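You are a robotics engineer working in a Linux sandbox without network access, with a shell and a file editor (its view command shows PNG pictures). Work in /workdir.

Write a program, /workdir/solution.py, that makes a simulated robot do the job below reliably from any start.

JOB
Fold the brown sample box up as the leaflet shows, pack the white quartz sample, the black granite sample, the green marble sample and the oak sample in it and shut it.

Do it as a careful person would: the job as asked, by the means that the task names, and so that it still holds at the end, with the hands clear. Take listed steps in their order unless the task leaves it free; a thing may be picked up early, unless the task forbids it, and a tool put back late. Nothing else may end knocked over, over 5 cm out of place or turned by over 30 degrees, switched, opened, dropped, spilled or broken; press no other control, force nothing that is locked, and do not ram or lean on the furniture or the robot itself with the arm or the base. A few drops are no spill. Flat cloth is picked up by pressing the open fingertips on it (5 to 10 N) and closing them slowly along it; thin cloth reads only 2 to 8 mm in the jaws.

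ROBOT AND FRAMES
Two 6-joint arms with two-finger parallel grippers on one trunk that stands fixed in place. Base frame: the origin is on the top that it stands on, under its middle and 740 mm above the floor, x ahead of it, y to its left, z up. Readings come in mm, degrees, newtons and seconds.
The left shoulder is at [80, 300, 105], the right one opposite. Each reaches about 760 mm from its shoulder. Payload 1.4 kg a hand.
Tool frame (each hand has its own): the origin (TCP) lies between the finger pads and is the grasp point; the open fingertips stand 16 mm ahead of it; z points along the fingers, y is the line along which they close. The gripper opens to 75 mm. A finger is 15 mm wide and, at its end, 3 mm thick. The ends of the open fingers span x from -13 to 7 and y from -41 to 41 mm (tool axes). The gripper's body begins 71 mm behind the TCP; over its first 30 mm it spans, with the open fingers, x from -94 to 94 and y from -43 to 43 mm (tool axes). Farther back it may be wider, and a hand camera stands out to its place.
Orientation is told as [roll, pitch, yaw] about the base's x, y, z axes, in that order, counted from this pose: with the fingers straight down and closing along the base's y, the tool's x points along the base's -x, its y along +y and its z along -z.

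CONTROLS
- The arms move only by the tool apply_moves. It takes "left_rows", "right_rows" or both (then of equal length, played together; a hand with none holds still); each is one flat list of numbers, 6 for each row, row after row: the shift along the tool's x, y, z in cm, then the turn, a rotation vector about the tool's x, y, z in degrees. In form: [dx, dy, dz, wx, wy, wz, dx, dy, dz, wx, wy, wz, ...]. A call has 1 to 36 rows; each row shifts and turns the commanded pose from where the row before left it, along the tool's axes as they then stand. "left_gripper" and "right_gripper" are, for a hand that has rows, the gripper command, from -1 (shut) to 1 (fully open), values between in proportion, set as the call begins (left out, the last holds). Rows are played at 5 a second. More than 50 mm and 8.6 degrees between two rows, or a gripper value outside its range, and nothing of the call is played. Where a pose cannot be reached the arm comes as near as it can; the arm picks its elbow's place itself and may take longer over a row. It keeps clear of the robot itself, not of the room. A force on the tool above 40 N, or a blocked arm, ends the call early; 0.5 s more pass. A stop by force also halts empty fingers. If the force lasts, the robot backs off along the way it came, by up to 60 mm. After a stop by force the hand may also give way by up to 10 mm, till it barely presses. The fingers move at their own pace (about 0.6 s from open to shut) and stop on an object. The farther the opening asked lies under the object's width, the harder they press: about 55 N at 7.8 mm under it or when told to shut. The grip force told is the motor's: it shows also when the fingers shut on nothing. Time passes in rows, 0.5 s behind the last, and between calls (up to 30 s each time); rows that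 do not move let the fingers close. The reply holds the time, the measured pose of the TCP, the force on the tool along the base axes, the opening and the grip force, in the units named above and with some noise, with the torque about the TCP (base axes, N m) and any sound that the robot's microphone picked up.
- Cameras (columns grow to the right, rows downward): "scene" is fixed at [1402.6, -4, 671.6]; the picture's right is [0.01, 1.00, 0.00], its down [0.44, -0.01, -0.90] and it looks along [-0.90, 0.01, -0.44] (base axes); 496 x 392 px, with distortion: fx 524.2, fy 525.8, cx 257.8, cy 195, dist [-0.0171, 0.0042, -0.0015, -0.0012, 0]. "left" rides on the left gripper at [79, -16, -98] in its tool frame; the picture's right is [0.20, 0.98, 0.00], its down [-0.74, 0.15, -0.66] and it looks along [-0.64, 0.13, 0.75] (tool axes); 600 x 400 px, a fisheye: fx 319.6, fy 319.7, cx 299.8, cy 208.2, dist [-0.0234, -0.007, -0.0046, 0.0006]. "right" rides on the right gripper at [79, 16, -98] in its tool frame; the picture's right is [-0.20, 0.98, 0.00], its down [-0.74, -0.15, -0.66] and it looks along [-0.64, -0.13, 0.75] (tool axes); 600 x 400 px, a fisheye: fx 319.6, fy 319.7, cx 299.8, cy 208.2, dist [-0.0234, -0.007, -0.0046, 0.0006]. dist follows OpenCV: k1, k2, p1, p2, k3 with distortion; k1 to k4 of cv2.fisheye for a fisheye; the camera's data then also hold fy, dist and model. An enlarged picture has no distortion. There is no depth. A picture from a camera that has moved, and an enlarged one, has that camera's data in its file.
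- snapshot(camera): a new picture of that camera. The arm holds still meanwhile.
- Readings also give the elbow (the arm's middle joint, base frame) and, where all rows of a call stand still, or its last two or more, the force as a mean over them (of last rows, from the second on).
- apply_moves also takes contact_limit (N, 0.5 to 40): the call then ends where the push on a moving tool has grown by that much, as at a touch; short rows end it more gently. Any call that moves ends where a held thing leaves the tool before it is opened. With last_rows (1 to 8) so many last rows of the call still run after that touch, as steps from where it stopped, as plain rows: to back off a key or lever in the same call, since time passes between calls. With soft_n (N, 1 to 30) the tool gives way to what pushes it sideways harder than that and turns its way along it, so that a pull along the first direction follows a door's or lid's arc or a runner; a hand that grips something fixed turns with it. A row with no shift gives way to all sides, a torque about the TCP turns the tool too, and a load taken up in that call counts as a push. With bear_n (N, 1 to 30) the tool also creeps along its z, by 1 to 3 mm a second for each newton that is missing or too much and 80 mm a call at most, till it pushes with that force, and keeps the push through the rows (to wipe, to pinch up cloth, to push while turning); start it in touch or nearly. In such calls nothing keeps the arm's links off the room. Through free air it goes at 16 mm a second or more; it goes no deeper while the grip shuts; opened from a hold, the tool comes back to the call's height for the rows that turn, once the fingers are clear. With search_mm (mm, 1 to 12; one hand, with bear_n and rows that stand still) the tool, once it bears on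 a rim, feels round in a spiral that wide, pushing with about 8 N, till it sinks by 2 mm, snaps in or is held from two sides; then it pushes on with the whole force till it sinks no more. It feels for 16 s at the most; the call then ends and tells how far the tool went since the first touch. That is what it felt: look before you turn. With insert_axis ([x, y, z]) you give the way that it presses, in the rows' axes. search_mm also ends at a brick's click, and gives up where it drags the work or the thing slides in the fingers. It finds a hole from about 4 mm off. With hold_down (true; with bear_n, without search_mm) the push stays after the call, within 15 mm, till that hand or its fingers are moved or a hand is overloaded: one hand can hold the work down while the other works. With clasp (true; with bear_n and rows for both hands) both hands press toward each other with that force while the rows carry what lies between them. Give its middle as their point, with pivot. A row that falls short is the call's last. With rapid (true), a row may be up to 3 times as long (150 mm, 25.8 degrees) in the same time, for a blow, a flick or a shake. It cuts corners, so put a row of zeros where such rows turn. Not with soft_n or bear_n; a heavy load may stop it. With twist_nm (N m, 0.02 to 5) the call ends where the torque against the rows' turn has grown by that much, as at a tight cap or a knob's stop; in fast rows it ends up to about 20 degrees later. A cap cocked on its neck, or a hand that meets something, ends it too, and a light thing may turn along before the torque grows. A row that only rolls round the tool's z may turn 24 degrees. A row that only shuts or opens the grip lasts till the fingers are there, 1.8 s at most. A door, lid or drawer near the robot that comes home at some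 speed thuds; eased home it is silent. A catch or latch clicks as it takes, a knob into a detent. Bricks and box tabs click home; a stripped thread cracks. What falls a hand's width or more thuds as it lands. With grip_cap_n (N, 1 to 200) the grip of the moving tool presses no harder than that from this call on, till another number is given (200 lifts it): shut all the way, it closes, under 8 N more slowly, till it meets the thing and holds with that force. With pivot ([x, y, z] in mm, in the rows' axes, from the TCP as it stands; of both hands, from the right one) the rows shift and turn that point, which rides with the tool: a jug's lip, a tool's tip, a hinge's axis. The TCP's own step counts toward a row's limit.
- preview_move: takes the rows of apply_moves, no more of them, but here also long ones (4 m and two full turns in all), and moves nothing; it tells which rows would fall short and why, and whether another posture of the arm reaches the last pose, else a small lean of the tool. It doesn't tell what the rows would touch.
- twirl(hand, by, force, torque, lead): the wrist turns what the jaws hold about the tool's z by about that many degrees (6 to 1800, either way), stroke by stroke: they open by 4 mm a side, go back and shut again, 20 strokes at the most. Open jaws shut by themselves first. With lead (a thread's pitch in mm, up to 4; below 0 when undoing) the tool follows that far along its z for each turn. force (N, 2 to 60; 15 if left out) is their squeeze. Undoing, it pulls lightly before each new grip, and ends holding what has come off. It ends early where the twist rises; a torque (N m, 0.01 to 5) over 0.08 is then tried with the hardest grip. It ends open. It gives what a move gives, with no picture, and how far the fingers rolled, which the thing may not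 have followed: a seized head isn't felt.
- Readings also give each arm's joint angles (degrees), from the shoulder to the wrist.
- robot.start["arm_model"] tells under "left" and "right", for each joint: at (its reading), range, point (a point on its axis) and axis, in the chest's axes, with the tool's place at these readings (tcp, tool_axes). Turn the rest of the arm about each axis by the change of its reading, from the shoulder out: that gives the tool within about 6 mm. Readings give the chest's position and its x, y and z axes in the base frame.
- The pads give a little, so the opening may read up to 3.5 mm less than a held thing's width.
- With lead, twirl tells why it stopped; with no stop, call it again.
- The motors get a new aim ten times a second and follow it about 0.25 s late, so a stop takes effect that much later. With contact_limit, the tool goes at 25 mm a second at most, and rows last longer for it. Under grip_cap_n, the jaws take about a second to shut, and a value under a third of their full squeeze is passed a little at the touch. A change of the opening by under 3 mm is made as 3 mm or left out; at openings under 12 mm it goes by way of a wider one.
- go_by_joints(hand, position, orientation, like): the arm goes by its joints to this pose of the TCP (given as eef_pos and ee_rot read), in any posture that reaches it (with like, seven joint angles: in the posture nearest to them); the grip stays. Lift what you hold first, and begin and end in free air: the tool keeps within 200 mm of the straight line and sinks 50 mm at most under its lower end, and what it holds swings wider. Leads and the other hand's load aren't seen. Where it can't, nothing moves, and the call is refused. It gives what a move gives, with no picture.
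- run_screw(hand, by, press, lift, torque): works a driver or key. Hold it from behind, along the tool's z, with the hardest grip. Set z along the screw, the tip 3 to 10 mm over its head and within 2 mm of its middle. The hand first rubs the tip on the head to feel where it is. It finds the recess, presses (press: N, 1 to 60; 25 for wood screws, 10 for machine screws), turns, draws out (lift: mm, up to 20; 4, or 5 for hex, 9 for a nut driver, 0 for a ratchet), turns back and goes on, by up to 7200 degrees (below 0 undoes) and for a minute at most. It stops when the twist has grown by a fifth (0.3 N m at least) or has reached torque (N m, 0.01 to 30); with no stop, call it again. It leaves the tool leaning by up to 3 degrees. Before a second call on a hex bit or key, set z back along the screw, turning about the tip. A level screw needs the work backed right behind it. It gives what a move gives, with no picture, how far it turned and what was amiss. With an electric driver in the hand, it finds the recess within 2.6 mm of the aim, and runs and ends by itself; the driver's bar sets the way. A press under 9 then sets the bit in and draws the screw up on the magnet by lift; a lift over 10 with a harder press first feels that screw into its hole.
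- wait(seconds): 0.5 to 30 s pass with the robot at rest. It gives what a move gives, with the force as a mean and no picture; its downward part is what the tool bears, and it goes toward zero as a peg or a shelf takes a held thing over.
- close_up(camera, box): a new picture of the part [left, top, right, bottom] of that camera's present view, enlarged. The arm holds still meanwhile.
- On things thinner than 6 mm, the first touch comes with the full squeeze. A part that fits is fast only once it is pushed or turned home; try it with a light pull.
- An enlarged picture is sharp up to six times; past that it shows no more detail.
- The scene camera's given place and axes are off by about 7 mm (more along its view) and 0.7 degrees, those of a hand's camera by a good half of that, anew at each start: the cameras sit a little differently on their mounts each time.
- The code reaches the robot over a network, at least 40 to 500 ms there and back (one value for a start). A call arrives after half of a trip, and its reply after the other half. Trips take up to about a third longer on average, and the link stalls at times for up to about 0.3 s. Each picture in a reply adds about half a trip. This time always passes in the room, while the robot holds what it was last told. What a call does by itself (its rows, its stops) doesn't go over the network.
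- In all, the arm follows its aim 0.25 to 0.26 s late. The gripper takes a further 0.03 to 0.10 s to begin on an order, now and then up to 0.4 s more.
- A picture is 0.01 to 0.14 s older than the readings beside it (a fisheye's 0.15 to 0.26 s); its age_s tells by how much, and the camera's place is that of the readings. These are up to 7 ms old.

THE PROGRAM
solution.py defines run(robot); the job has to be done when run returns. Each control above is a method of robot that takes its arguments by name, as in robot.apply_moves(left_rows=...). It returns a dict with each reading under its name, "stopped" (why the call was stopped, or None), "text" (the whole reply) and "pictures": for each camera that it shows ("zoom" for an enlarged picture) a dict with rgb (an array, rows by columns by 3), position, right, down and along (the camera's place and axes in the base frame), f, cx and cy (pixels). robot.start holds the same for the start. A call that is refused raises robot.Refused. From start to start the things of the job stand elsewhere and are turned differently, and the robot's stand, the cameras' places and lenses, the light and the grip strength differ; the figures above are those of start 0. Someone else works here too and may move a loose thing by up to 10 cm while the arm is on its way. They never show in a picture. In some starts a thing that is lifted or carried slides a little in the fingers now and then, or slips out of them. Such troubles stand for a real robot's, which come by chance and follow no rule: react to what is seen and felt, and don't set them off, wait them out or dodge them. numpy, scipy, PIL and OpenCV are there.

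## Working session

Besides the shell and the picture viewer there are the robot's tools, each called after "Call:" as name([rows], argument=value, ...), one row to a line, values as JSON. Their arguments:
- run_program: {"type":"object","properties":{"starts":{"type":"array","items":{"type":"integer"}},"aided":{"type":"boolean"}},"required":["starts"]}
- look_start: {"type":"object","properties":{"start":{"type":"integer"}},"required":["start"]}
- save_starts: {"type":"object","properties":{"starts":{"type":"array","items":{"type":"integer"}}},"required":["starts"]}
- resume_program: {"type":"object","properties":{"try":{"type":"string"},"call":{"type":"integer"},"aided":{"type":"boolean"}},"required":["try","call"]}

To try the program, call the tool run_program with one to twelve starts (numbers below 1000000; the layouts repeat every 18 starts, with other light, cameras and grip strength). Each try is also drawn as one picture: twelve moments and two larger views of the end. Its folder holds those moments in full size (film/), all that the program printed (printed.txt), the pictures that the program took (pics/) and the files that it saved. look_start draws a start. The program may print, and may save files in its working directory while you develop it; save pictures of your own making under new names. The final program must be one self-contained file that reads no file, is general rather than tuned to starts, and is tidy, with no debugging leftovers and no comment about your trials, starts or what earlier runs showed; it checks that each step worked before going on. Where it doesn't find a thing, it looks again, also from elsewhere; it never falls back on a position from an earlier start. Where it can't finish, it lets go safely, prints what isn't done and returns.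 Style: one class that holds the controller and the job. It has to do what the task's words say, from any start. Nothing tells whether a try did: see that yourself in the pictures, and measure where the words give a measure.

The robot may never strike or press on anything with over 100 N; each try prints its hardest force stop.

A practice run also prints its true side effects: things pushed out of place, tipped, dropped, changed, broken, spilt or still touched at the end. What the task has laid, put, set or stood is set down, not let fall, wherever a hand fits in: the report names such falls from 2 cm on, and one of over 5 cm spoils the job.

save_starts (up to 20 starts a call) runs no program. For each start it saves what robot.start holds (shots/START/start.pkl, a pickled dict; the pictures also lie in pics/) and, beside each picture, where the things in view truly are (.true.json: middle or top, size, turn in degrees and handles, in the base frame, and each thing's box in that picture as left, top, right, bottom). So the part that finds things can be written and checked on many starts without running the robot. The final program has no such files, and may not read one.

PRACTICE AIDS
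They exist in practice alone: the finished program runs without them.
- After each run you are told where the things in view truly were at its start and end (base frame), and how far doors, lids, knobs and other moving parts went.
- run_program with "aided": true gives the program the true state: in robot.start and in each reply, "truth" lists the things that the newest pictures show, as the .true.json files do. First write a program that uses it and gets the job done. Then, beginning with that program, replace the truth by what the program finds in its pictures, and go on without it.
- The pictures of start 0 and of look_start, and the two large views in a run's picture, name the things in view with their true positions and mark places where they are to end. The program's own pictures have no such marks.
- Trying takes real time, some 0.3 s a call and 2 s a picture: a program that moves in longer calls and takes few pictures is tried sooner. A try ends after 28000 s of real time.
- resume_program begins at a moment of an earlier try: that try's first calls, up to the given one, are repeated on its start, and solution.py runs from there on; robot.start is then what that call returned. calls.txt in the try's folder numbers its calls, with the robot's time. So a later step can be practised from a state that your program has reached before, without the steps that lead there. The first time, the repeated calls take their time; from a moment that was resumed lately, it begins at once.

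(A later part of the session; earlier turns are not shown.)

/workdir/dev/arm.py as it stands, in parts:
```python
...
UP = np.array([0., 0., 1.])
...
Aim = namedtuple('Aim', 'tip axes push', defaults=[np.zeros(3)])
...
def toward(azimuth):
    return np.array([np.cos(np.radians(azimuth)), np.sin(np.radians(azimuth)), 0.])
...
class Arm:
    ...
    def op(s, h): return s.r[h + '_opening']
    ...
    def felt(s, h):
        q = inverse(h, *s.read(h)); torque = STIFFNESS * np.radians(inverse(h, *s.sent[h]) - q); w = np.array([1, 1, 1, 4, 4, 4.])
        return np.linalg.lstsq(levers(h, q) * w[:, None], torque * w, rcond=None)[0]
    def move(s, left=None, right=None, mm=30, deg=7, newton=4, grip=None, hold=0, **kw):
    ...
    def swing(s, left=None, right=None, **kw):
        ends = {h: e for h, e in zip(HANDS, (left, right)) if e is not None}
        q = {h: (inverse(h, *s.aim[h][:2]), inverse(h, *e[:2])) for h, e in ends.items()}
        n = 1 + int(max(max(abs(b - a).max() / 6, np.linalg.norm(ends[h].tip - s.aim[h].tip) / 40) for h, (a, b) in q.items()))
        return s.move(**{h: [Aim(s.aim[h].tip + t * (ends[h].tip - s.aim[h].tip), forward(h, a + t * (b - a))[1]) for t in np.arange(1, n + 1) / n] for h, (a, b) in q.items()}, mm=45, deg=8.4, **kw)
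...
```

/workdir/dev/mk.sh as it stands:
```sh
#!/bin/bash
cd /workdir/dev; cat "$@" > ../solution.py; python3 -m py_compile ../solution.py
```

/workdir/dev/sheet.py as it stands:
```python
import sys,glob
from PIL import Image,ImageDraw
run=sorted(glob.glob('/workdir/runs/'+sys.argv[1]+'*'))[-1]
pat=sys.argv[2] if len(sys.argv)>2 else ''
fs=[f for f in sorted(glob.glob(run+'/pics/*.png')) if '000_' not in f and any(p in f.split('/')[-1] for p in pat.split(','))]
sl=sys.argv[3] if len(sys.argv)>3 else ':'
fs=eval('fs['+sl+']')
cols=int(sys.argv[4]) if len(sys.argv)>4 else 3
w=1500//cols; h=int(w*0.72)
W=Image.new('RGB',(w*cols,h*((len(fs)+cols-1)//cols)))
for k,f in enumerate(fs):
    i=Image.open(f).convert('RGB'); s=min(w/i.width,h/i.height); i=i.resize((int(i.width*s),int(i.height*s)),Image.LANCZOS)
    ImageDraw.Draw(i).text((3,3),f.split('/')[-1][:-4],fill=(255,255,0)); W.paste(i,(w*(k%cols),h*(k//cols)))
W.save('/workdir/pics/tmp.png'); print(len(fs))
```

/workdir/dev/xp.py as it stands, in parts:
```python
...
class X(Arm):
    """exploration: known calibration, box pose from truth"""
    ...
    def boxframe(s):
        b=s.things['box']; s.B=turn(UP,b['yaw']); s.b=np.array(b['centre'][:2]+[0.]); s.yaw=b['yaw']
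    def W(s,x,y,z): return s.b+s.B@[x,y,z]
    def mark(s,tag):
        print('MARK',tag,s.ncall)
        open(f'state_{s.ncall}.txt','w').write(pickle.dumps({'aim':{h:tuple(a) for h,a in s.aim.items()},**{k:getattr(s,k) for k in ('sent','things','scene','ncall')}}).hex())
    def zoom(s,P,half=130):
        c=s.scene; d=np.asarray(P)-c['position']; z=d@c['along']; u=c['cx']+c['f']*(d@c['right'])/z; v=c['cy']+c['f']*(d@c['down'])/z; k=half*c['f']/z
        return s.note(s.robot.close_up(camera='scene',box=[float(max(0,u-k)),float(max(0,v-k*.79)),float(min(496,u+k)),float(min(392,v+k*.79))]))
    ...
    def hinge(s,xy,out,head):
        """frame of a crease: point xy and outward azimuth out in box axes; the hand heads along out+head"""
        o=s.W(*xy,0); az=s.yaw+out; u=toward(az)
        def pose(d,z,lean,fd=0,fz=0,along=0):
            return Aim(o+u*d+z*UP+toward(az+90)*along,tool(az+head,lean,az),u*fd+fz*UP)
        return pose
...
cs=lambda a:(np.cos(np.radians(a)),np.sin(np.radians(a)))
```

Call:
run_program(starts=[6], aided=true)

```text
start 6: the program ran to its end; ended at 46 s after 40 calls; force stops 0; side effects: none; picture: runs/019_start6/film.png
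truly, at the start (base frame, mm): brown sample box middle [239.0, -90.0, 2.0], turned 73.0 degrees; white quartz sample middle [400.0, 159.0, 14.0], turned -176.0 degrees; brown sample box inside top [237.0, -89.0, 3.0], turned 73.0 degrees; black granite sample middle [308.0, 244.0, 14.0], turned -176.0 degrees; green marble sample middle [321.0, 148.0, 14.0], turned -168.0 degrees; oak sample middle [388.0, 254.0, 14.0], turned -175.0 degrees; blue sample tray middle [354.0, 201.0, 6.0], turned -172.0 degrees; brown sample box left front ear middle [307.0, -216.0, 2.0], turned to -0.0 degrees (shut 90.0, open 0.0); brown sample box inner wall middle [387.0, -135.0, 2.0], turned to -0.0 degrees (shut 90.0, open 0.0); brown sample box wall top middle [361.0, -127.0, 2.0], turned to -0.0 degrees (shut 90.0, open 0.0); brown sample box front wall middle [335.0, -119.0, 2.0], turned to -0.0 degrees (shut 90.0, open 0.0); brown sample box left side middle [209.0, -186.0, 2.0], turned to -0.0 degrees (shut 90.0, open 0.0); brown sample box right front ear middle [366.0, -24.0, 2.0], turned to -0.0 degrees (shut 90.0, open 0.0); brown sample box right side middle [268.0, 6.0, 2.0], turned to -0.0 degrees (shut 90.0, open 0.0); brown sample box left back ear middle [114.0, -157.0, 2.0], turned to 0.0 degrees (shut 90.0, open 0.0); brown sample box right back ear middle [172.0, 35.0, 2.0], turned to 0.0 degrees (shut 90.0, open 0.0)
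truly, at the end (base frame, mm): brown sample box middle [238.0, -90.0, 2.0], turned 73.0 degrees; white quartz sample middle [400.0, 159.0, 14.0], turned -176.0 degrees; brown sample box inside top [236.0, -90.0, 3.0], turned 73.0 degrees; black granite sample middle [308.0, 244.0, 14.0], turned -176.0 degrees; green marble sample middle [321.0, 148.0, 14.0], turned -168.0 degrees; oak sample middle [388.0, 254.0, 14.0], turned -175.0 degrees; brown sample box right side middle [267.0, 6.0, 2.0], turned to 0.0 degrees (shut 90.0, open 0.0); brown sample box left side middle [209.0, -187.0, 2.0], turned to 0.1 degrees (shut 90.0, open 0.0); brown sample box right back ear middle [171.0, 35.0, 2.0], turned to 0.1 degrees (shut 90.0, open 0.0); brown sample box right front ear middle [365.0, -24.0, 2.0], turned to -0.0 degrees (shut 90.0, open 0.0); brown sample box back wall middle [141.0, -61.0, 2.0], turned to -0.0 degrees (shut 90.0, open 0.0); brown sample box left back ear middle [113.0, -157.0, 2.0], turned to 0.1 degrees (shut 90.0, open 0.0); brown sample box front wall middle [334.0, -119.0, 2.0], turned to 0.0 degrees (shut 90.0, open 0.0); brown sample box left front ear middle [307.0, -216.0, 2.0], turned to -0.0 degrees (shut 90.0, open 0.0); brown sample box wall top middle [360.0, -127.0, 2.0], turned to -0.0 degrees (shut 90.0, open 0.0); brown sample box inner wall middle [386.0, -135.0, 2.0], turned to -0.0 degrees (shut 90.0, open 0.0)
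truly, parts that move: brown sample box left front ear turns from 90 (shut) to 0 (open) degrees: -0 at the start, -0 to -0 on the way, -0 at the end; brown sample box inner wall turns from 90 (shut) to 0 (open) degrees: -0 at the start, -0 to -0 on the way, -0 at the end; brown sample box wall top turns from 90 (shut) to 0 (open) degrees: -0 at the start, -0 to -0 on the way, -0 at the end; brown sample box front wall turns from 90 (shut) to 0 (open) degrees: -0 at the start, -0 to -0 on the way, 0 at the end; brown sample box left side turns from 90 (shut) to 0 (open) degrees: -0 at the start, -0 to 14.1 on the way, 0.1 at the end; brown sample box right front ear turns from 90 (shut) to 0 (open) degrees: -0 at the start, -0 to -0 on the way, -0 at the end; brown sample box right side turns from 90 (shut) to 0 (open) degrees: -0 at the start, -0 to 13.6 on the way, 0 at the end; brown sample box left back ear turns from 90 (shut) to 0 (open) degrees: 0 at the start, 0 to 0.1 on the way, 0.1 at the end
arc15  13s r -84.7,-1.3,15.0 e-0.7,-1.3,-4.3 F8.2,0.3,3.7 op75 | LS=10 | 239 -90 2 73 0
arc20  14s r -83.3,-1.5,18.8 e-0.5,-1.5,-4.4 F8.3,0.4,3.6 op75 | LS=14 | 239 -89 2 73 0
arc25  16s r -33.2,-18.5,41.3 e48.0,-18.5,14.1 F-0.1,0.3,0.9 op75 |  | 239 -89 2 73 0
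arc30  17s r -31.2,-18.0,44.2 e48.1,-18.0,13.4 F-0.4,0.0,0.7 op75 |  | 239 -89 2 73 0
arc40  18s r -37.3,-14.1,46.3 e37.1,-14.1,8.6 F-0.2,0.1,0.3 op75 |  | 239 -89 2 73 0
arc50  19s r -40.8,-10.0,48.1 e27.7,-10.0,4.5 F-0.4,-0.1,0.8 op75 |  | 239 -89 2 73 0
arc60  20s r -39.8,-7.5,51.2 e21.9,-7.5,2.8 F-0.6,-0.1,1.1 op75 |  | 239 -89 2 73 0
free   22s r -92.7,-0.5,48.1 e1.7,-0.5,0.8 F-0.1,0.0,-0.5 op75 | l 18.1,1.4,-0.4 e3.9,-0.3,-3.2 F-0.9,0.5,-19.5 op0 |  | 239 -89 2 73 0
up     24s r -98.8,0.6,83.5 e0.5,0.6,-1.7 F-0.6,-0.2,1.8 op75 | l 39.8,0.5,85.5 e-0.2,0.5,-4.5 F1.0,-0.1,1.6 op0 |  | 239 -89 2 73 0
above  28s l 89.6,-0.6,15.7 e-0.7,-0.6,3.5 F-0.3,0.0,-1.6 op75 | r -9.3,-0.5,12.3 e0.7,-0.5,2.3 F1.4,0.3,-2.0 op0 |  | 239 -89 2 73 0
touch  29s l 91.4,0.5,4.8 e1.1,0.5,1.5 F-0.4,0.0,-1.8 op75 | r -12.7,1.3,4.9 e-2.7,1.3,2.9 F4.9,0.4,-9.4 op0 |  | 239 -89 2 73 0
slide  30s l 87.0,1.3,4.7 e-0.4,1.3,-0.1 F-3.0,-0.2,-2.9 op75 | r -16.5,3.2,1.8 e-3.9,1.9,-3.1 F0.9,-0.4,-19.5 op0 |  | 239 -89 2 73 0
edge   31s l 80.2,1.4,6.3 e-7.2,1.4,1.5 F-10.9,-0.4,-1.8 op75 | r -16.6,3.3,1.6 e-3.9,2.0,-3.3 F0.8,-0.5,-19.3 op0 |  | 239 -89 2 73 0
-0.4100875427880464 40.65411530502942
arc5   33s l 77.8,1.7,8.5 e-2.0,1.7,-0.5 F-11.6,-0.5,0.0 op75 | RS=3 | 238 -91 2 73 0
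arc10  34s l 77.7,1.7,8.7 e-1.6,1.7,-4.5 F-11.2,-0.4,1.3 op75 | RS=3 | 238 -91 2 73 0
arc15  35s l 77.6,1.9,10.5 e-0.8,1.9,-6.7 F-11.0,-0.3,1.9 op75 | RS=5 | 238 -91 2 73 0
arc20  36s l 76.7,1.6,14.5 e-0.4,1.6,-6.7 F-11.3,-0.4,1.3 op75 | RS=10 | 238 -91 2 73 0
arc25  37s l 76.2,1.6,16.6 e0.6,1.6,-8.5 F-11.3,-0.4,0.9 op75 | RS=13 | 238 -92 2 73 0
arc30  38s l 76.0,1.7,17.1 e2.4,1.7,-11.7 F-10.9,-0.4,1.0 op75 | RS=14 | 238 -92 2 73 0
arc40  40s l 24.7,-6.6,36.7 e-44.1,-6.6,1.0 F-0.3,-0.0,0.5 op75 |  | 238 -92 2 73 0
arc50  41s l 30.5,-5.8,41.0 e-32.4,-5.8,-0.5 F-0.2,0.1,-0.2 op75 |  | 238 -92 2 73 0
arc60  42s l 33.7,-3.9,44.5 e-22.3,-3.9,-1.8 F0.0,0.1,0.1 op75 |  | 238 -92 2 73 0
free   44s l 93.3,1.3,46.1 e-1.0,1.3,-1.1 F0.4,-0.2,0.6 op75 | r -18.9,4.3,1.1 e-6.2,3.0,-3.8 F1.9,-0.3,-20.5 op0 |  | 238 -92 2 73 0
up     46s l 99.2,0.9,82.1 e-0.1,0.9,-3.2 F0.4,-0.3,1.4 op75 | r -40.9,-0.8,88.7 e-0.9,-0.8,-1.3 F-0.1,0.1,0.5 op0 |  | 238 -90 2 73 0
MARK sides 40
```

```bash
cd /workdir/dev; head -16 ../runs/019*/printed.txt; python3 sheet.py 019 zoom : 3
```

```text
above  6s r -89.6,0.5,13.9 e0.8,0.5,1.7 F0.4,0.0,-1.6 op75 | l 10.5,-1.7,13.5 e0.5,-1.7,3.5 F-1.1,0.1,-1.4 op0 |  | 239 -90 2 73 0
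touch  7s r -90.2,-0.3,6.8 e0.2,-0.3,3.6 F1.3,0.2,-5.1 op75 | l 14.2,1.7,2.8 e4.2,1.7,0.8 F-1.9,-0.1,-5.3 op0 |  | 239 -90 2 73 0
slide  8s r -89.2,-0.2,6.8 e-1.8,-0.2,-0.0 F3.6,0.2,-3.5 op75 | l 17.3,0.9,-0.3 e3.1,-0.8,-3.2 F-0.7,0.5,-19.3 op0 |  | 239 -90 2 73 0
edge   10s r -85.7,-1.3,7.4 e1.6,-1.3,0.6 F8.9,0.4,-2.2 op75 | l 17.3,1.1,-0.3 e3.2,-0.6,-3.2 F-0.7,0.5,-19.3 op0 |  | 239 -90 2 73 0
1.6283936919155373 46.3218630220527
arc5   11s r -85.6,-1.1,8.8 e-0.1,-1.1,-2.2 F8.4,0.3,2.2 op75 | LS=2 | 239 -90 2 73 0
arc10  12s r -85.3,-1.2,12.0 e-0.3,-1.2,-3.2 F8.3,0.3,3.0 op75 | LS=6 | 239 -90 2 73 0
arc15  13s r -84.7,-1.3,15.0 e-0.7,-1.3,-4.3 F8.2,0.3,3.7 op75 | LS=10 | 239 -90 2 73 0
arc20  14s r -83.3,-1.5,18.8 e-0.5,-1.5,-4.4 F8.3,0.4,3.6 op75 | LS=14 | 239 -89 2 73 0
arc25  16s r -33.2,-18.5,41.3 e48.0,-18.5,14.1 F-0.1,0.3,0.9 op75 |  | 239 -89 2 73 0
arc30  17s r -31.2,-18.0,44.2 e48.1,-18.0,13.4 F-0.4,0.0,0.7 op75 |  | 239 -89 2 73 0
arc40  18s r -37.3,-14.1,46.3 e37.1,-14.1,8.6 F-0.2,0.1,0.3 op75 |  | 239 -89 2 73 0
arc50  19s r -40.8,-10.0,48.1 e27.7,-10.0,4.5 F-0.4,-0.1,0.8 op75 |  | 239 -89 2 73 0
arc60  20s r -39.8,-7.5,51.2 e21.9,-7.5,2.8 F-0.6,-0.1,1.1 op75 |  | 239 -89 2 73 0
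free   22s r -92.7,-0.5,48.1 e1.7,-0.5,0.8 F-0.1,0.0,-0.5 op75 | l 18.1,1.4,-0.4 e3.9,-0.3,-3.2 F-0.9,0.5,-19.5 op0 |  | 239 -89 2 73 0
up     24s r -98.8,0.6,83.5 e0.5,0.6,-1.7 F-0.6,-0.2,1.8 op75 | l 39.8,0.5,85.5 e-0.2,0.5,-4.5 F1.0,-0.1,1.6 op0 |  | 239 -89 2 73 0
6
```

View /workdir/pics/tmp.png

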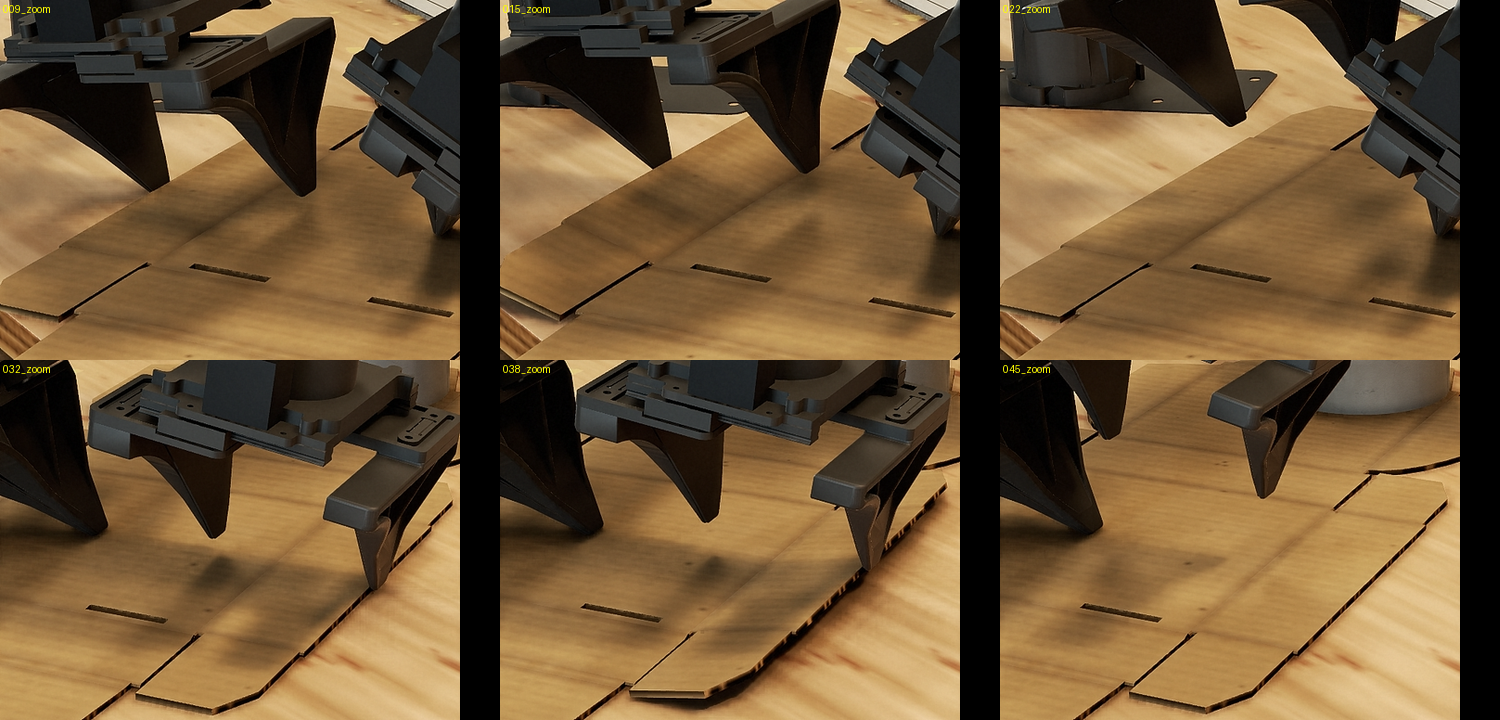

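```bash
cd /workdir/dev
cat > e10.py <<'EOF'
def run(robot):
    d=X(robot)
    for h,o,sx,head in (('right','left',-1,90),('left','right',1,-90)):
        d.boxframe()
        F0=d.hinge((sx*76.5,0),90-90*sx,head); G=d.hinge((0,0),90+90*sx,-head)
        u=toward(d.yaw+90-90*sx); v=toward(d.yaw+90)
        def F(dd,Y,z,ln,fd=0,fy=0,fz=0,w=75):
            A=F0(dd,z,ln,fd,fz); y=A.axes[:,1]*np.sign(A.axes[:,1]@u); return Aim(A.tip-y*w/2+v*Y,A.axes,A.push+v*fy)
        def outer():
            p,R=d.pose(h); y=R[:,1]*np.sign(R[:,1]@u); return p+y*d.op(h)/2-F0(0,0,0).tip
        def rep(t): d.rep(t,h); q=outer(); print('        pad %.1f %.1f %.1f'%(q@u,q@v,q[2]))
        P=d.W(sx*90,-70,20); ln=8; Y0=-106; L=-73.2-Y0
        d.swing(**{h:F(50,Y0,70,ln),o:G(-10,70,30,along=0)},grip={h:75,o:0})
        d.move(**{h:F(50,Y0,7,ln),o:G(-10,10,30)})
        d.move(**{h:F(50,Y0,-2,ln,0,0,-1),o:G(-10,2,30,0,-4)},mm=5); rep('touch')
        z0=outer()[2]; t=d.pose(o)[0]
        d.move(**{h:[F(46,Y0,z0,ln,-3,0,-3),F(46,Y0,z0,ln,-8,0,-2)],o:Aim(t,d.aim[o].axes,-20*UP)},mm=3,newton=2); rep('edge')
        d0=outer()@u
        for th in (10,20,30,40,55):
            c,s=cs(th); fp=min(2.3,th/9); side=fp/5.3*20
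            d.move(**{h:F(d0,-73.2-L*c,z0+L*s+46*cs(side)[1]+3,ln,-8,fp*s,fp*c-1)},mm=4); rep(f'ear{th}')
        d.zoom(P,100)
        d.move(**{h:F(60,-73.2-L*c,z0+L*s+5,ln)}); rep('off')
        ln=38
        d.move(**{h:[F(58,-105,25,ln,w=40),F(58,-105,z0+4,ln,w=40)]},grip={h:40}); rep('beside')
        d.move(**{h:F(39,-105,z0+3,ln,w=40)},mm=8); rep('under'); d.zoom(P,100)
        d.move(**{h:F(39,-85,z0+3,ln,-1,1,w=40)},mm=8); rep('slide')
        d.move(**{h:F(39,-40,z0+3,ln,-2.5,1.5,-1.5,w=40)},mm=8); rep('slide'); d.zoom(P,100)
        for th,f,ln in ((15,5,38),(25,5,38),(45,4,38),(60,3,35),(75,1,30),(90,0,25),(100,0,20),(112,0,20)):
            c,s=cs(th); fp=min(5.5,th/3.7); r=41
            d.move(**{h:F(r*c+1.5*s,-40,r*s+z0+1,ln,-f*c-fp*s,0,-f*s+fp*c,w=40)},mm=5); rep(f'arc{th}')
        d.zoom(P,100)
        d.move(**{h:F(8,-40,43,20,w=40)},mm=10); rep('free')
        d.move(**{h:[F(10,-40,80,10),F(80,-40,80,10)],o:[G(-10,10,30),G(40,90,30)]}); d.rep('up',h,o)
    d.mark('sides')
EOF
./mk.sh arm.py xp.py e10.py
```

```text
(no output)
```

Call:
run_program(starts=[6], aided=true)

```text
start 6: the program ran to its end; ended at 75 s after 58 calls; force stops 0; side effects: none; picture: runs/020_start6/film.png
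truly, at the start (base frame, mm): brown sample box middle [239.0, -90.0, 2.0], turned 73.0 degrees; white quartz sample middle [400.0, 159.0, 14.0], turned -176.0 degrees; brown sample box inside top [237.0, -89.0, 3.0], turned 73.0 degrees; black granite sample middle [308.0, 244.0, 14.0], turned -176.0 degrees; green marble sample middle [321.0, 148.0, 14.0], turned -168.0 degrees; oak sample middle [388.0, 254.0, 14.0], turned -175.0 degrees; blue sample tray middle [354.0, 201.0, 6.0], turned -172.0 degrees; brown sample box left front ear middle [307.0, -216.0, 2.0], turned to -0.0 degrees (shut 90.0, open 0.0); brown sample box inner wall middle [387.0, -135.0, 2.0], turned to -0.0 degrees (shut 90.0, open 0.0); brown sample box wall top middle [361.0, -127.0, 2.0], turned to -0.0 degrees (shut 90.0, open 0.0); brown sample box front wall middle [335.0, -119.0, 2.0], turned to -0.0 degrees (shut 90.0, open 0.0); brown sample box left side middle [209.0, -186.0, 2.0], turned to -0.0 degrees (shut 90.0, open 0.0); brown sample box right front ear middle [366.0, -24.0, 2.0], turned to -0.0 degrees (shut 90.0, open 0.0); brown sample box right side middle [268.0, 6.0, 2.0], turned to -0.0 degrees (shut 90.0, open 0.0); brown sample box left back ear middle [114.0, -157.0, 2.0], turned to 0.0 degrees (shut 90.0, open 0.0); brown sample box right back ear middle [172.0, 35.0, 2.0], turned to 0.0 degrees (shut 90.0, open 0.0)
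truly, at the end (base frame, mm): brown sample box middle [236.0, -92.0, 2.0], turned 74.0 degrees; white quartz sample middle [400.0, 159.0, 14.0], turned -176.0 degrees; brown sample box inside top [234.0, -91.0, 3.0], turned 74.0 degrees; black granite sample middle [308.0, 244.0, 14.0], turned -176.0 degrees; green marble sample middle [321.0, 148.0, 14.0], turned -168.0 degrees; oak sample middle [388.0, 254.0, 14.0], turned -175.0 degrees; brown sample box right side middle [264.0, 5.0, 2.0], turned to 0.5 degrees (shut 90.0, open 0.0); brown sample box left side middle [208.0, -188.0, 2.0], turned to 0.1 degrees (shut 90.0, open 0.0); brown sample box right front ear middle [363.0, -24.0, 2.0], turned to -0.0 degrees (shut 90.0, open 0.0); brown sample box back wall middle [139.0, -63.0, 2.0], turned to 0.0 degrees (shut 90.0, open 0.0); brown sample box left back ear middle [112.0, -160.0, 2.0], turned to 0.2 degrees (shut 90.0, open 0.0); brown sample box front wall middle [333.0, -120.0, 2.0], turned to 0.0 degrees (shut 90.0, open 0.0); brown sample box left front ear middle [306.0, -217.0, 2.0], turned to 0.2 degrees (shut 90.0, open 0.0); brown sample box wall top middle [359.0, -128.0, 2.0], turned to -0.0 degrees (shut 90.0, open 0.0); brown sample box right back ear middle [168.0, 33.0, 2.0], turned to 0.1 degrees (shut 90.0, open 0.0); brown sample box inner wall middle [385.0, -135.0, 2.0], turned to -0.0 degrees (shut 90.0, open 0.0)
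truly, parts that move: brown sample box left front ear turns from 90 (shut) to 0 (open) degrees: -0 at the start, -0 to 0.2 on the way, 0.2 at the end; brown sample box inner wall turns from 90 (shut) to 0 (open) degrees: -0 at the start, -0 to -0 on the way, -0 at the end; brown sample box wall top turns from 90 (shut) to 0 (open) degrees: -0 at the start, -0 to -0 on the way, -0 at the end; brown sample box front wall turns from 90 (shut) to 0 (open) degrees: -0 at the start, -0 to -0 on the way, 0 at the end; brown sample box left side turns from 90 (shut) to 0 (open) degrees: -0 at the start, -0 to 0.1 on the way, 0.1 at the end; brown sample box right front ear turns from 90 (shut) to 0 (open) degrees: -0 at the start, -0 to 0.1 on the way, -0 at the end; brown sample box right side turns from 90 (shut) to 0 (open) degrees: -0 at the start, -0 to 0.9 on the way, 0.5 at the end; brown sample box left back ear turns from 90 (shut) to 0 (open) degrees: 0 at the start, 0 to 0.2 on the way, 0.2 at the end
s l 89.9,-106.5,4.0 e0.5,-0.5,0.8 F-0.2,0.1,-1.3 op75 |  | 239 -90 2 73 0
        pad 50.5 -106.5 -1.1
edge   47s l 79.1,-105.0,5.3 e-6.2,1.0,1.2 F-7.1,-0.3,-2.0 op75 |  | 239 -90 2 73 0
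        pad 39.6 -105.0 -0.7
ear10  48s l 36.1,-102.8,24.3 e-42.9,2.7,8.1 F-0.7,-0.3,0.4 op75 |  | 238 -91 2 72 0
        pad -4.4 -103.7 13.9
ear20  49s l 32.5,-101.3,34.0 e-46.5,2.7,8.9 F0.1,0.2,1.3 op75 |  | 238 -91 2 72 0
        pad -8.1 -102.3 23.1
ear30  50s l 32.5,-96.3,40.0 e-46.5,5.3,9.5 F0.1,0.1,0.9 op75 |  | 238 -91 2 72 0
        pad -8.1 -97.1 29.1
ear40  52s l 32.4,-92.8,43.5 e-46.6,5.6,8.3 F0.4,0.5,1.1 op75 |  | 238 -91 2 72 0
        pad -8.2 -93.4 32.5
ear55  53s l 36.4,-85.3,47.6 e-42.6,6.8,6.6 F-0.2,0.7,0.9 op75 |  | 238 -91 2 72 0
        pad -4.2 -85.5 37.0
off    54s l 97.9,-90.8,35.9 e-1.4,1.2,-0.2 F0.2,-0.2,0.1 op75 |  | 238 -91 2 72 0
        pad 58.6 -91.0 30.6
beside 56s l 119.1,-106.3,18.5 e0.4,-1.3,3.3 F-0.8,-0.1,-0.9 op40 |  | 238 -91 2 72 0
        pad 58.4 -106.4 6.3
under  58s l 101.0,-104.9,16.8 e1.3,0.1,2.5 F-0.8,-0.1,-0.9 op40 |  | 238 -91 2 72 0
        pad 40.3 -104.9 4.4
slide  59s l 100.9,-83.7,12.9 e1.1,1.3,-1.3 F-1.1,0.8,0.1 op40 |  | 238 -91 2 72 0
        pad 40.2 -83.6 0.6
slide  61s l 101.4,-74.4,15.1 e1.7,-34.4,0.9 F-1.4,6.7,-0.1 op40 |  | 236 -92 2 74 0
        pad 40.6 -76.0 2.9
arc15  62s l 76.1,-40.9,41.0 e-24.6,-0.9,18.1 F1.2,0.4,1.4 op40 |  | 236 -92 2 74 0
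        pad 13.8 -41.8 27.0
arc25  63s l 71.7,-40.5,51.6 e-26.8,-0.5,22.1 F0.2,0.2,0.8 op40 |  | 236 -92 2 74 0
        pad 9.3 -41.2 37.5
arc45  65s l 67.3,-38.9,56.7 e-23.5,1.1,15.5 F0.3,0.1,0.4 op40 |  | 236 -92 2 74 0
        pad 5.1 -39.5 42.8
arc60  66s l 59.1,-39.3,61.7 e-22.8,0.7,14.8 F-0.3,-0.0,-0.5 op40 |  | 236 -92 2 74 0
        pad -2.2 -39.9 48.7
arc75  67s l 48.2,-40.6,63.3 e-23.1,-0.6,13.8 F-0.0,0.2,-0.1 op40 |  | 236 -92 2 74 0
        pad -12.1 -41.3 51.6
arc90  68s l 36.1,-42.0,62.1 e-23.8,-2.0,12.7 F-0.6,0.0,-0.7 op40 |  | 236 -92 2 74 0
        pad -23.2 -42.7 51.9
arc100 70s l 27.3,-42.5,55.7 e-24.7,-2.5,8.6 F-0.3,0.0,-0.6 op40 |  | 236 -92 2 74 0
        pad -31.1 -43.0 47.0
arc112 70s l 22.6,-41.9,49.4 e-21.1,-1.9,4.6 F-0.6,0.0,-0.8 op40 |  | 236 -92 2 74 0
        pad -35.7 -42.3 41.1
free   72s l 64.1,-39.4,48.0 e-1.6,0.6,-1.8 F0.5,-0.1,0.8 op40 |  | 236 -92 2 74 0
        pad 6.4 -39.4 41.2
up     75s l 121.0,-40.4,86.1 e1.5,-0.4,-0.4 F-0.4,-0.1,-0.1 op40 | r -39.8,1.8,87.8 e0.2,1.8,-2.2 F-1.5,-0.3,2.0 op0 |  | 236 -92 2 74 0
MARK sides 58
```

```bash
cd /workdir/dev; head -56 ../runs/020*/printed.txt; python3 sheet.py 020 zoom : 4
```

```text
touch  7s r -89.7,-106.5,6.4 e-0.3,-0.5,3.2 F0.7,-0.0,-3.5 op75 |  | 239 -90 2 73 0
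        pad 50.3 -106.4 1.2
edge   10s r -66.9,-110.6,10.5 e18.4,-4.6,4.1 F4.4,-0.1,-1.6 op75 |  | 239 -90 1 73 0
        pad 27.0 -110.9 2.4
ear10  12s r -26.7,-116.2,30.1 e39.7,-10.7,11.6 F0.1,0.1,0.2 op75 |  | 239 -90 2 73 0
        pad -14.0 -116.6 18.7
ear20  13s r -26.9,-110.0,39.1 e39.5,-6.0,11.8 F-0.1,0.0,0.9 op75 |  | 239 -90 2 73 0
        pad -13.9 -110.5 27.8
ear30  14s r -27.3,-106.0,45.0 e39.1,-4.4,12.2 F0.2,0.1,0.3 op75 |  | 239 -90 2 73 0
        pad -13.4 -106.3 33.9
ear40  15s r -28.4,-100.4,48.5 e38.1,-2.0,11.0 F-0.1,0.1,0.7 op75 |  | 239 -90 2 73 0
        pad -12.4 -100.7 37.2
ear55  16s r -29.8,-96.7,52.7 e36.6,-4.7,9.5 F0.2,0.9,0.9 op75 |  | 239 -90 2 73 0
        pad -10.8 -96.8 41.9
off    18s r -98.6,-91.3,38.6 e0.7,0.7,0.3 F-0.2,-0.2,-0.1 op75 |  | 239 -90 2 73 0
        pad 59.2 -91.4 33.2
beside 20s r -118.9,-105.3,19.0 e-0.2,-0.3,1.5 F0.9,-0.0,-1.2 op40 |  | 239 -90 2 73 0
        pad 58.2 -105.4 6.7
under  21s r -99.9,-105.8,18.5 e-0.2,-0.8,2.0 F1.2,-0.0,-1.6 op40 |  | 239 -90 2 73 0
        pad 39.1 -105.9 6.1
slide  23s r -98.5,-78.7,17.4 e1.3,6.3,0.9 F0.6,-0.0,-0.2 op40 |  | 239 -90 2 73 0
        pad 37.7 -78.4 5.0
slide  25s r -96.8,-34.8,18.4 e2.9,5.2,1.9 F1.0,0.6,-1.2 op40 |  | 239 -90 2 73 0
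        pad 35.9 -34.7 5.8
arc15  26s r -83.6,-41.2,40.9 e17.1,-1.2,15.7 F-1.0,-0.0,1.3 op40 |  | 239 -90 2 73 0
        pad 21.4 -41.3 26.9
arc25  27s r -79.8,-42.2,50.0 e18.8,-2.2,18.1 F-0.0,0.0,0.7 op40 |  | 239 -90 2 73 0
        pad 17.4 -42.4 35.8
arc45  28s r -74.1,-42.2,58.6 e16.6,-2.2,15.1 F0.1,-0.0,0.1 op40 |  | 239 -90 2 73 0
        pad 12.0 -42.6 44.7
arc60  30s r -65.9,-43.4,62.2 e16.1,-3.4,12.9 F0.2,-0.1,-0.3 op40 |  | 239 -90 2 73 0
        pad 4.5 -43.8 49.1
arc75  31s r -54.1,-45.3,64.7 e17.1,-5.3,12.9 F0.8,0.1,-0.6 op40 |  | 239 -90 2 73 0
        pad -6.1 -45.8 53.1
arc90  32s r -39.5,-46.8,64.5 e20.4,-6.8,12.8 F0.6,0.0,-0.7 op40 |  | 239 -90 2 73 0
        pad -19.8 -47.2 54.3
arc100 33s r -30.5,-48.1,59.9 e21.6,-8.1,10.5 F0.6,0.0,-0.9 op40 |  | 239 -90 2 73 0
        pad -28.0 -48.5 51.2
arc112 34s r -25.6,-47.0,55.3 e18.1,-7.0,8.2 F1.1,0.1,-1.6 op40 |  | 239 -90 2 73 0
        pad -32.7 -47.2 46.9
free   36s r -63.7,-40.3,51.9 e2.0,-0.3,2.1 F0.2,-0.1,-1.1 op40 |  | 239 -90 2 73 0
        pad 6.0 -40.3 45.0
up     38s r -119.9,-40.1,86.9 e-0.3,-0.1,0.4 F0.2,0.0,-0.4 op40 | l 41.6,1.1,85.9 e1.6,1.1,-4.1 F0.4,-0.1,1.2 op0 |  | 239 -90 2 73 0
touch  44s l 89.9,-106.5,4.0 e0.5,-0.5,0.8 F-0.2,0.1,-1.3 op75 |  | 239 -90 2 73 0
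        pad 50.5 -106.5 -1.1
edge   47s l 79.1,-105.0,5.3 e-6.2,1.0,1.2 F-7.1,-0.3,-2.0 op75 |  | 239 -90 2 73 0
        pad 39.6 -105.0 -0.7
ear10  48s l 36.1,-102.8,24.3 e-42.9,2.7,8.1 F-0.7,-0.3,0.4 op75 |  | 238 -91 2 72 0
        pad -4.4 -103.7 13.9
ear20  49s l 32.5,-101.3,34.0 e-46.5,2.7,8.9 F0.1,0.2,1.3 op75 |  | 238 -91 2 72 0
        pad -8.1 -102.3 23.1
ear30  50s l 32.5,-96.3,40.0 e-46.5,5.3,9.5 F0.1,0.1,0.9 op75 |  | 238 -91 2 72 0
        pad -8.1 -97.1 29.1
ear40  52s l 32.4,-92.8,43.5 e-46.6,5.6,8.3 F0.4,0.5,1.1 op75 |  | 238 -91 2 72 0
        pad -8.2 -93.4 32.5
ear55  53s l 36.4,-85.3,47.6 e-42.6,6.8,6.6 F-0.2,0.7,0.9 op75 |  | 238 -91 2 72 0
8
```

View /workdir/pics/tmp.png

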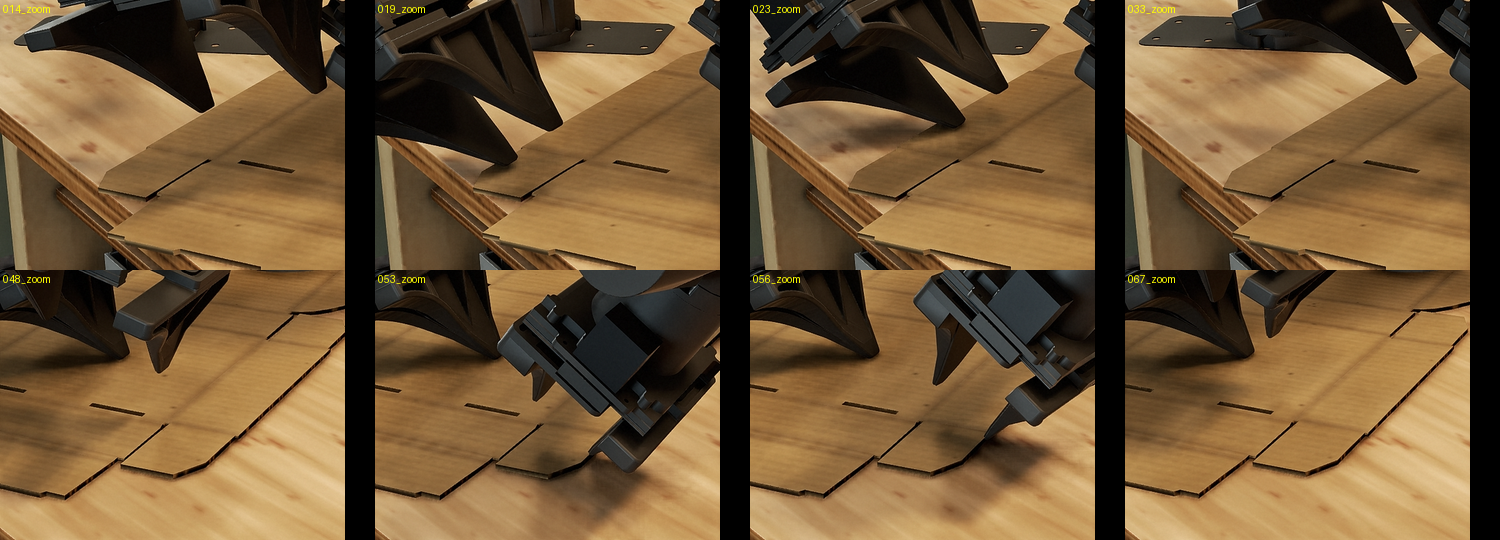

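```bash
cd /workdir/dev; cat > e11.py <<'EOF'
def run(robot):
    d=X(robot); h,o='right','left'
    G=d.hinge((0,0),0,-90)
    d.swing(**{o:G(0,70,30)},grip={o:0}); d.move(**{o:G(0,10,30)}); d.move(**{o:G(0,2,30,0,-4)},mm=5)
    d.move(**{o:Aim(d.pose(o)[0],d.aim[o].axes,-20*UP)})
    def trial(name,xy,out,head,ln,loads,lifts,along=0,w=75):
        d.boxframe(); F0=d.hinge(xy,out,head); u=toward(d.yaw+out)
        def F(dd,z,fd=0,fz=0):
            A=F0(dd,z,ln,fd,fz); y=A.axes[:,1]*np.sign(A.axes[:,1]@u); return Aim(A.tip-y*w/2,A.axes,A.push)
        def outer():
            p,R=d.pose(h); y=R[:,1]*np.sign(R[:,1]@u); q=p+y*d.op(h)/2-F0(0,0,0).tip; return q@u,q[2]
        def rep(t):
            f=d.felt(h); print(name,t,'d %.1f z %.1f'%outer(),'F %.1f %.1f'%(f@u,f[2]),{k:v['now'] for k,v in d.things.items() if abs(v.get('now',0))>.9})
        d.swing(**{h:F(4,40)},grip={h:w}); d.move(**{h:[F(4,8),F(4,-2,0,-1)]},mm=10); rep('touch'); z0=outer()[1]
        d.move(**{h:F(0,z0,-1,-1)},mm=3); rep('slide')
        for f in loads:
            d.move(**{h:F(0,z0,-f,-1)},newton=1); rep(f'load{f}')
        d0=outer()[0]
        for z in lifts:
            if outer()[0]<-12: break
            d.move(**{h:F(min(d0,1),z0+z,-f,0.5)},mm=3); rep(f'lift{z}')
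        d.move(**{h:[F(10,z0+z+5),F(10,45)]}); rep('off')
    trial('ear',(-122.4,-100),180,90,3,(2,3,4),(3,6,10,15,20))
    trial('earB',(-122.4,100),180,90,3,(2,4,6),(3,6,10,15,20))
    trial('side',(-124.3,0),180,90,3,(2,4,6,9,12,15),(3,6,10,15,20,25,30))
    trial('earend',(-95,-131.7),-90,90,3,(2,4),(3,6,10,15,20,25,30))
    trial('front',(0,-175.5),-90,90,3,(2,4,6),(5,10,20,30,40,50))
EOF
./mk.sh arm.py xp.py e11.py
```

```text
(no output)
```

Call:
run_program(starts=[6], aided=true)

```text
start 6: the program ran to its end; ended at 63 s after 44 calls; force stops 0; side effects: sample box is still touched; picture: runs/021_start6/film.png
truly, at the start (base frame, mm): brown sample box middle [239.0, -90.0, 2.0], turned 73.0 degrees; white quartz sample middle [400.0, 159.0, 14.0], turned -176.0 degrees; brown sample box inside top [237.0, -89.0, 3.0], turned 73.0 degrees; black granite sample middle [308.0, 244.0, 14.0], turned -176.0 degrees; green marble sample middle [321.0, 148.0, 14.0], turned -168.0 degrees; oak sample middle [388.0, 254.0, 14.0], turned -175.0 degrees; blue sample tray middle [354.0, 201.0, 6.0], turned -172.0 degrees; brown sample box left front ear middle [307.0, -216.0, 2.0], turned to -0.0 degrees (shut 90.0, open 0.0); brown sample box inner wall middle [387.0, -135.0, 2.0], turned to -0.0 degrees (shut 90.0, open 0.0); brown sample box wall top middle [361.0, -127.0, 2.0], turned to -0.0 degrees (shut 90.0, open 0.0); brown sample box front wall middle [335.0, -119.0, 2.0], turned to -0.0 degrees (shut 90.0, open 0.0); brown sample box left side middle [209.0, -186.0, 2.0], turned to -0.0 degrees (shut 90.0, open 0.0); brown sample box right front ear middle [366.0, -24.0, 2.0], turned to -0.0 degrees (shut 90.0, open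 0.0); brown sample box right side middle [268.0, 6.0, 2.0], turned to -0.0 degrees (shut 90.0, open 0.0); brown sample box left back ear middle [114.0, -157.0, 2.0], turned to 0.0 degrees (shut 90.0, open 0.0); brown sample box right back ear middle [172.0, 35.0, 2.0], turned to 0.0 degrees (shut 90.0, open 0.0)
truly, at the end (base frame, mm): brown sample box middle [239.0, -90.0, 2.0], turned 73.0 degrees; white quartz sample middle [400.0, 159.0, 14.0], turned -176.0 degrees; brown sample box inside top [238.0, -89.0, 3.0], turned 73.0 degrees; black granite sample middle [308.0, 244.0, 14.0], turned -176.0 degrees; green marble sample middle [321.0, 148.0, 14.0], turned -168.0 degrees; oak sample middle [388.0, 254.0, 14.0], turned -175.0 degrees; brown sample box right side middle [269.0, 7.0, 2.0], turned to 0.0 degrees (shut 90.0, open 0.0); brown sample box back wall middle [143.0, -60.0, 2.0], turned to 0.0 degrees (shut 90.0, open 0.0); brown sample box front wall middle [336.0, -119.0, 2.0], turned to 0.0 degrees (shut 90.0, open 0.0); brown sample box left side middle [210.0, -186.0, 2.0], turned to 0.0 degrees (shut 90.0, open 0.0); brown sample box left front ear middle [308.0, -216.0, 2.0], turned to 0.0 degrees (shut 90.0, open 0.0); brown sample box wall top middle [362.0, -127.0, 2.0], turned to -0.0 degrees (shut 90.0, open 0.0); brown sample box right back ear middle [173.0, 36.0, 2.0], turned to 0.1 degrees (shut 90.0, open 0.0); brown sample box right front ear middle [367.0, -23.0, 2.0], turned to -0.0 degrees (shut 90.0, open 0.0); brown sample box inner wall middle [388.0, -135.0, 2.0], turned to -0.0 degrees (shut 90.0, open 0.0); brown sample box left back ear middle [114.0, -156.0, 2.0], turned to 0.1 degrees (shut 90.0, open 0.0)
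truly, parts that move: brown sample box left front ear turns from 90 (shut) to 0 (open) degrees: -0 at the start, -0 to -0 on the way, 0 at the end; brown sample box inner wall turns from 90 (shut) to 0 (open) degrees: -0 at the start, -0 to -0 on the way, -0 at the end; brown sample box wall top turns from 90 (shut) to 0 (open) degrees: -0 at the start, -0 to -0 on the way, -0 at the end; brown sample box front wall turns from 90 (shut) to 0 (open) degrees: -0 at the start, -0 to -0 on the way, 0 at the end; brown sample box left side turns from 90 (shut) to 0 (open) degrees: -0 at the start, -0 to -0 on the way, 0 at the end; brown sample box right front ear turns from 90 (shut) to 0 (open) degrees: -0 at the start, -0 to -0 on the way, -0 at the end; brown sample box right side turns from 90 (shut) to 0 (open) degrees: -0 at the start, -0 to -0 on the way, 0 at the end; brown sample box left back ear turns from 90 (shut) to 0 (open) degrees: 0 at the start, 0 to 0.1 on the way, 0.1 at the end
ear touch d 4.6 z 0.9 F -0.5 -3.4 {}
ear slide d -0.0 z 1.5 F -1.1 -1.5 {}
ear load2 d -1.6 z 1.4 F -1.8 -1.3 {}
ear load3 d -6.5 z 1.6 F -2.0 -1.4 {}
ear load4 d -10.7 z 1.4 F -2.1 -1.2 {}
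ear lift3 d -31.5 z 5.2 F -0.3 0.0 {}
ear off d 10.7 z 41.8 F 0.4 2.3 {}
["right hand out of reach, approached as far as the arm can: row 5 (row 5: the arm would meet the robot's body; short by 8.0 mm and 0.0 degrees)"]
earB touch d 3.8 z 4.0 F -1.9 -8.8 {}
earB slide d -6.7 z 9.4 F -2.0 -7.5 {}
earB load2 d -14.2 z 11.0 F -2.7 -8.7 {}
earB load4 d -30.0 z 13.0 F -3.2 -8.5 {}
earB load6 d -46.4 z 15.3 F -3.2 -7.4 {}
earB off d 9.7 z 51.5 F -1.6 -7.2 {}
side touch d 4.0 z 6.0 F -1.9 -9.6 {}
side slide d -5.4 z 11.5 F -1.6 -6.7 {}
side load2 d -10.9 z 12.3 F -2.0 -7.0 {}
side load4 d -23.4 z 14.1 F -2.5 -7.7 {}
side load6 d -35.7 z 15.8 F -3.0 -7.7 {}
side load9 d -54.8 z 18.9 F -3.1 -6.6 {}
side load12 d -64.9 z 20.9 F -4.5 -5.6 {}
side load15 d -66.2 z 21.6 F -7.6 -5.7 {}
side off d 9.7 z 51.6 F -1.3 -6.4 {}
earend touch d 4.0 z 5.9 F 0.9 -7.2 {}
earend slide d -7.3 z 8.9 F 0.6 -4.7 {}
earend load2 d -12.3 z 8.9 F 0.3 -5.3 {}
earend load4 d -24.8 z 8.6 F 0.1 -6.6 {}
earend off d 8.8 z 50.0 F 0.8 -4.0 {}
['right hand out of reach, approached as far as the arm can: row 2 (row 2: the arm would meet the other arm; short by 4.0 mm and 0.0 degrees)']
['right hand out of reach, approached as far as the arm can: row 1 (row 1: the arm would meet the other arm; short by 8.0 mm and 0.0 degrees)']
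front touch d -20.5 z 51.6 F 3.2 -23.9 {}
front slide d -33.6 z 97.9 F 2.0 -18.2 {}
front load2 d -35.8 z 100.4 F 1.4 -20.4 {}
front load4 d -45.6 z 100.1 F 0.3 -20.8 {}
front load6 d -60.8 z 99.9 F -0.1 -21.0 {}
front off d -22.3 z 103.6 F 3.8 -24.4 {}
```

```bash
cd /workdir/dev; head -24 ../runs/021*/printed.txt
```

```text
ear touch d 4.6 z 0.9 F -0.5 -3.4 {}
ear slide d -0.0 z 1.5 F -1.1 -1.5 {}
ear load2 d -1.6 z 1.4 F -1.8 -1.3 {}
ear load3 d -6.5 z 1.6 F -2.0 -1.4 {}
ear load4 d -10.7 z 1.4 F -2.1 -1.2 {}
ear lift3 d -31.5 z 5.2 F -0.3 0.0 {}
ear off d 10.7 z 41.8 F 0.4 2.3 {}
["right hand out of reach, approached as far as the arm can: row 5 (row 5: the arm would meet the robot's body; short by 8.0 mm and 0.0 degrees)"]
earB touch d 3.8 z 4.0 F -1.9 -8.8 {}
earB slide d -6.7 z 9.4 F -2.0 -7.5 {}
earB load2 d -14.2 z 11.0 F -2.7 -8.7 {}
earB load4 d -30.0 z 13.0 F -3.2 -8.5 {}
earB load6 d -46.4 z 15.3 F -3.2 -7.4 {}
earB off d 9.7 z 51.5 F -1.6 -7.2 {}
side touch d 4.0 z 6.0 F -1.9 -9.6 {}
side slide d -5.4 z 11.5 F -1.6 -6.7 {}
side load2 d -10.9 z 12.3 F -2.0 -7.0 {}
side load4 d -23.4 z 14.1 F -2.5 -7.7 {}
side load6 d -35.7 z 15.8 F -3.0 -7.7 {}
side load9 d -54.8 z 18.9 F -3.1 -6.6 {}
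side load12 d -64.9 z 20.9 F -4.5 -5.6 {}
side load15 d -66.2 z 21.6 F -7.6 -5.7 {}
side off d 9.7 z 51.6 F -1.3 -6.4 {}
earend touch d 4.0 z 5.9 F 0.9 -7.2 {}
```

```bash
cd /workdir/dev
cat > e12.py <<'EOF'
def run(robot):
    d=X(robot); h='right'
    def trial(name,xy,out,head,ln,ds,w=75):
        d.boxframe(); F0=d.hinge(xy,out,head); u=toward(d.yaw+out)
        def F(dd,z,fd=0,fz=0):
            A=F0(dd,z,ln,fd,fz); y=A.axes[:,1]*np.sign(A.axes[:,1]@u); return Aim(A.tip-y*w/2,A.axes,A.push)
        def outer():
            p,R=d.pose(h); y=R[:,1]*np.sign(R[:,1]@u); q=p+y*d.op(h)/2-F0(0,0,0).tip; return q@u,q[2]
        d.swing(**{h:F(ds[0],30)},grip={h:w}); o=[]
        for k in ds:
            d.move(**{h:[F(k,9),F(k,9),F(k,4),F(k,1,0,-2.5)]},mm=10); o.append('%.1f:%.1f(%.0f)'%(*outer(),-d.felt(h)[2]))
            d.move(**{h:F(k,9)})
        d.move(**{h:F(k,30)})
        print(name,*o,d.things['box']['centre'])
    trial('ear',(-122.4,-95),180,90,6,(6,2,0,-1,-2,-3,-4,-6,-9,-15,-25))
    trial('side',(-124.3,-50),180,90,6,(6,2,0,-1,-2,-3,-4,-6,-9,-15,-25))
    trial('earend',(-95,-131.7),-90,90,6,(6,2,0,-2,-4,-6,-9,-15,-25,-45))
    trial('front',(0,-175.5),-90,90,6,(6,2,0,-2,-4,-6,-9,-15,-25,-45,-70))
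EOF
./mk.sh arm.py xp.py e12.py
```

```text
(no output)
```

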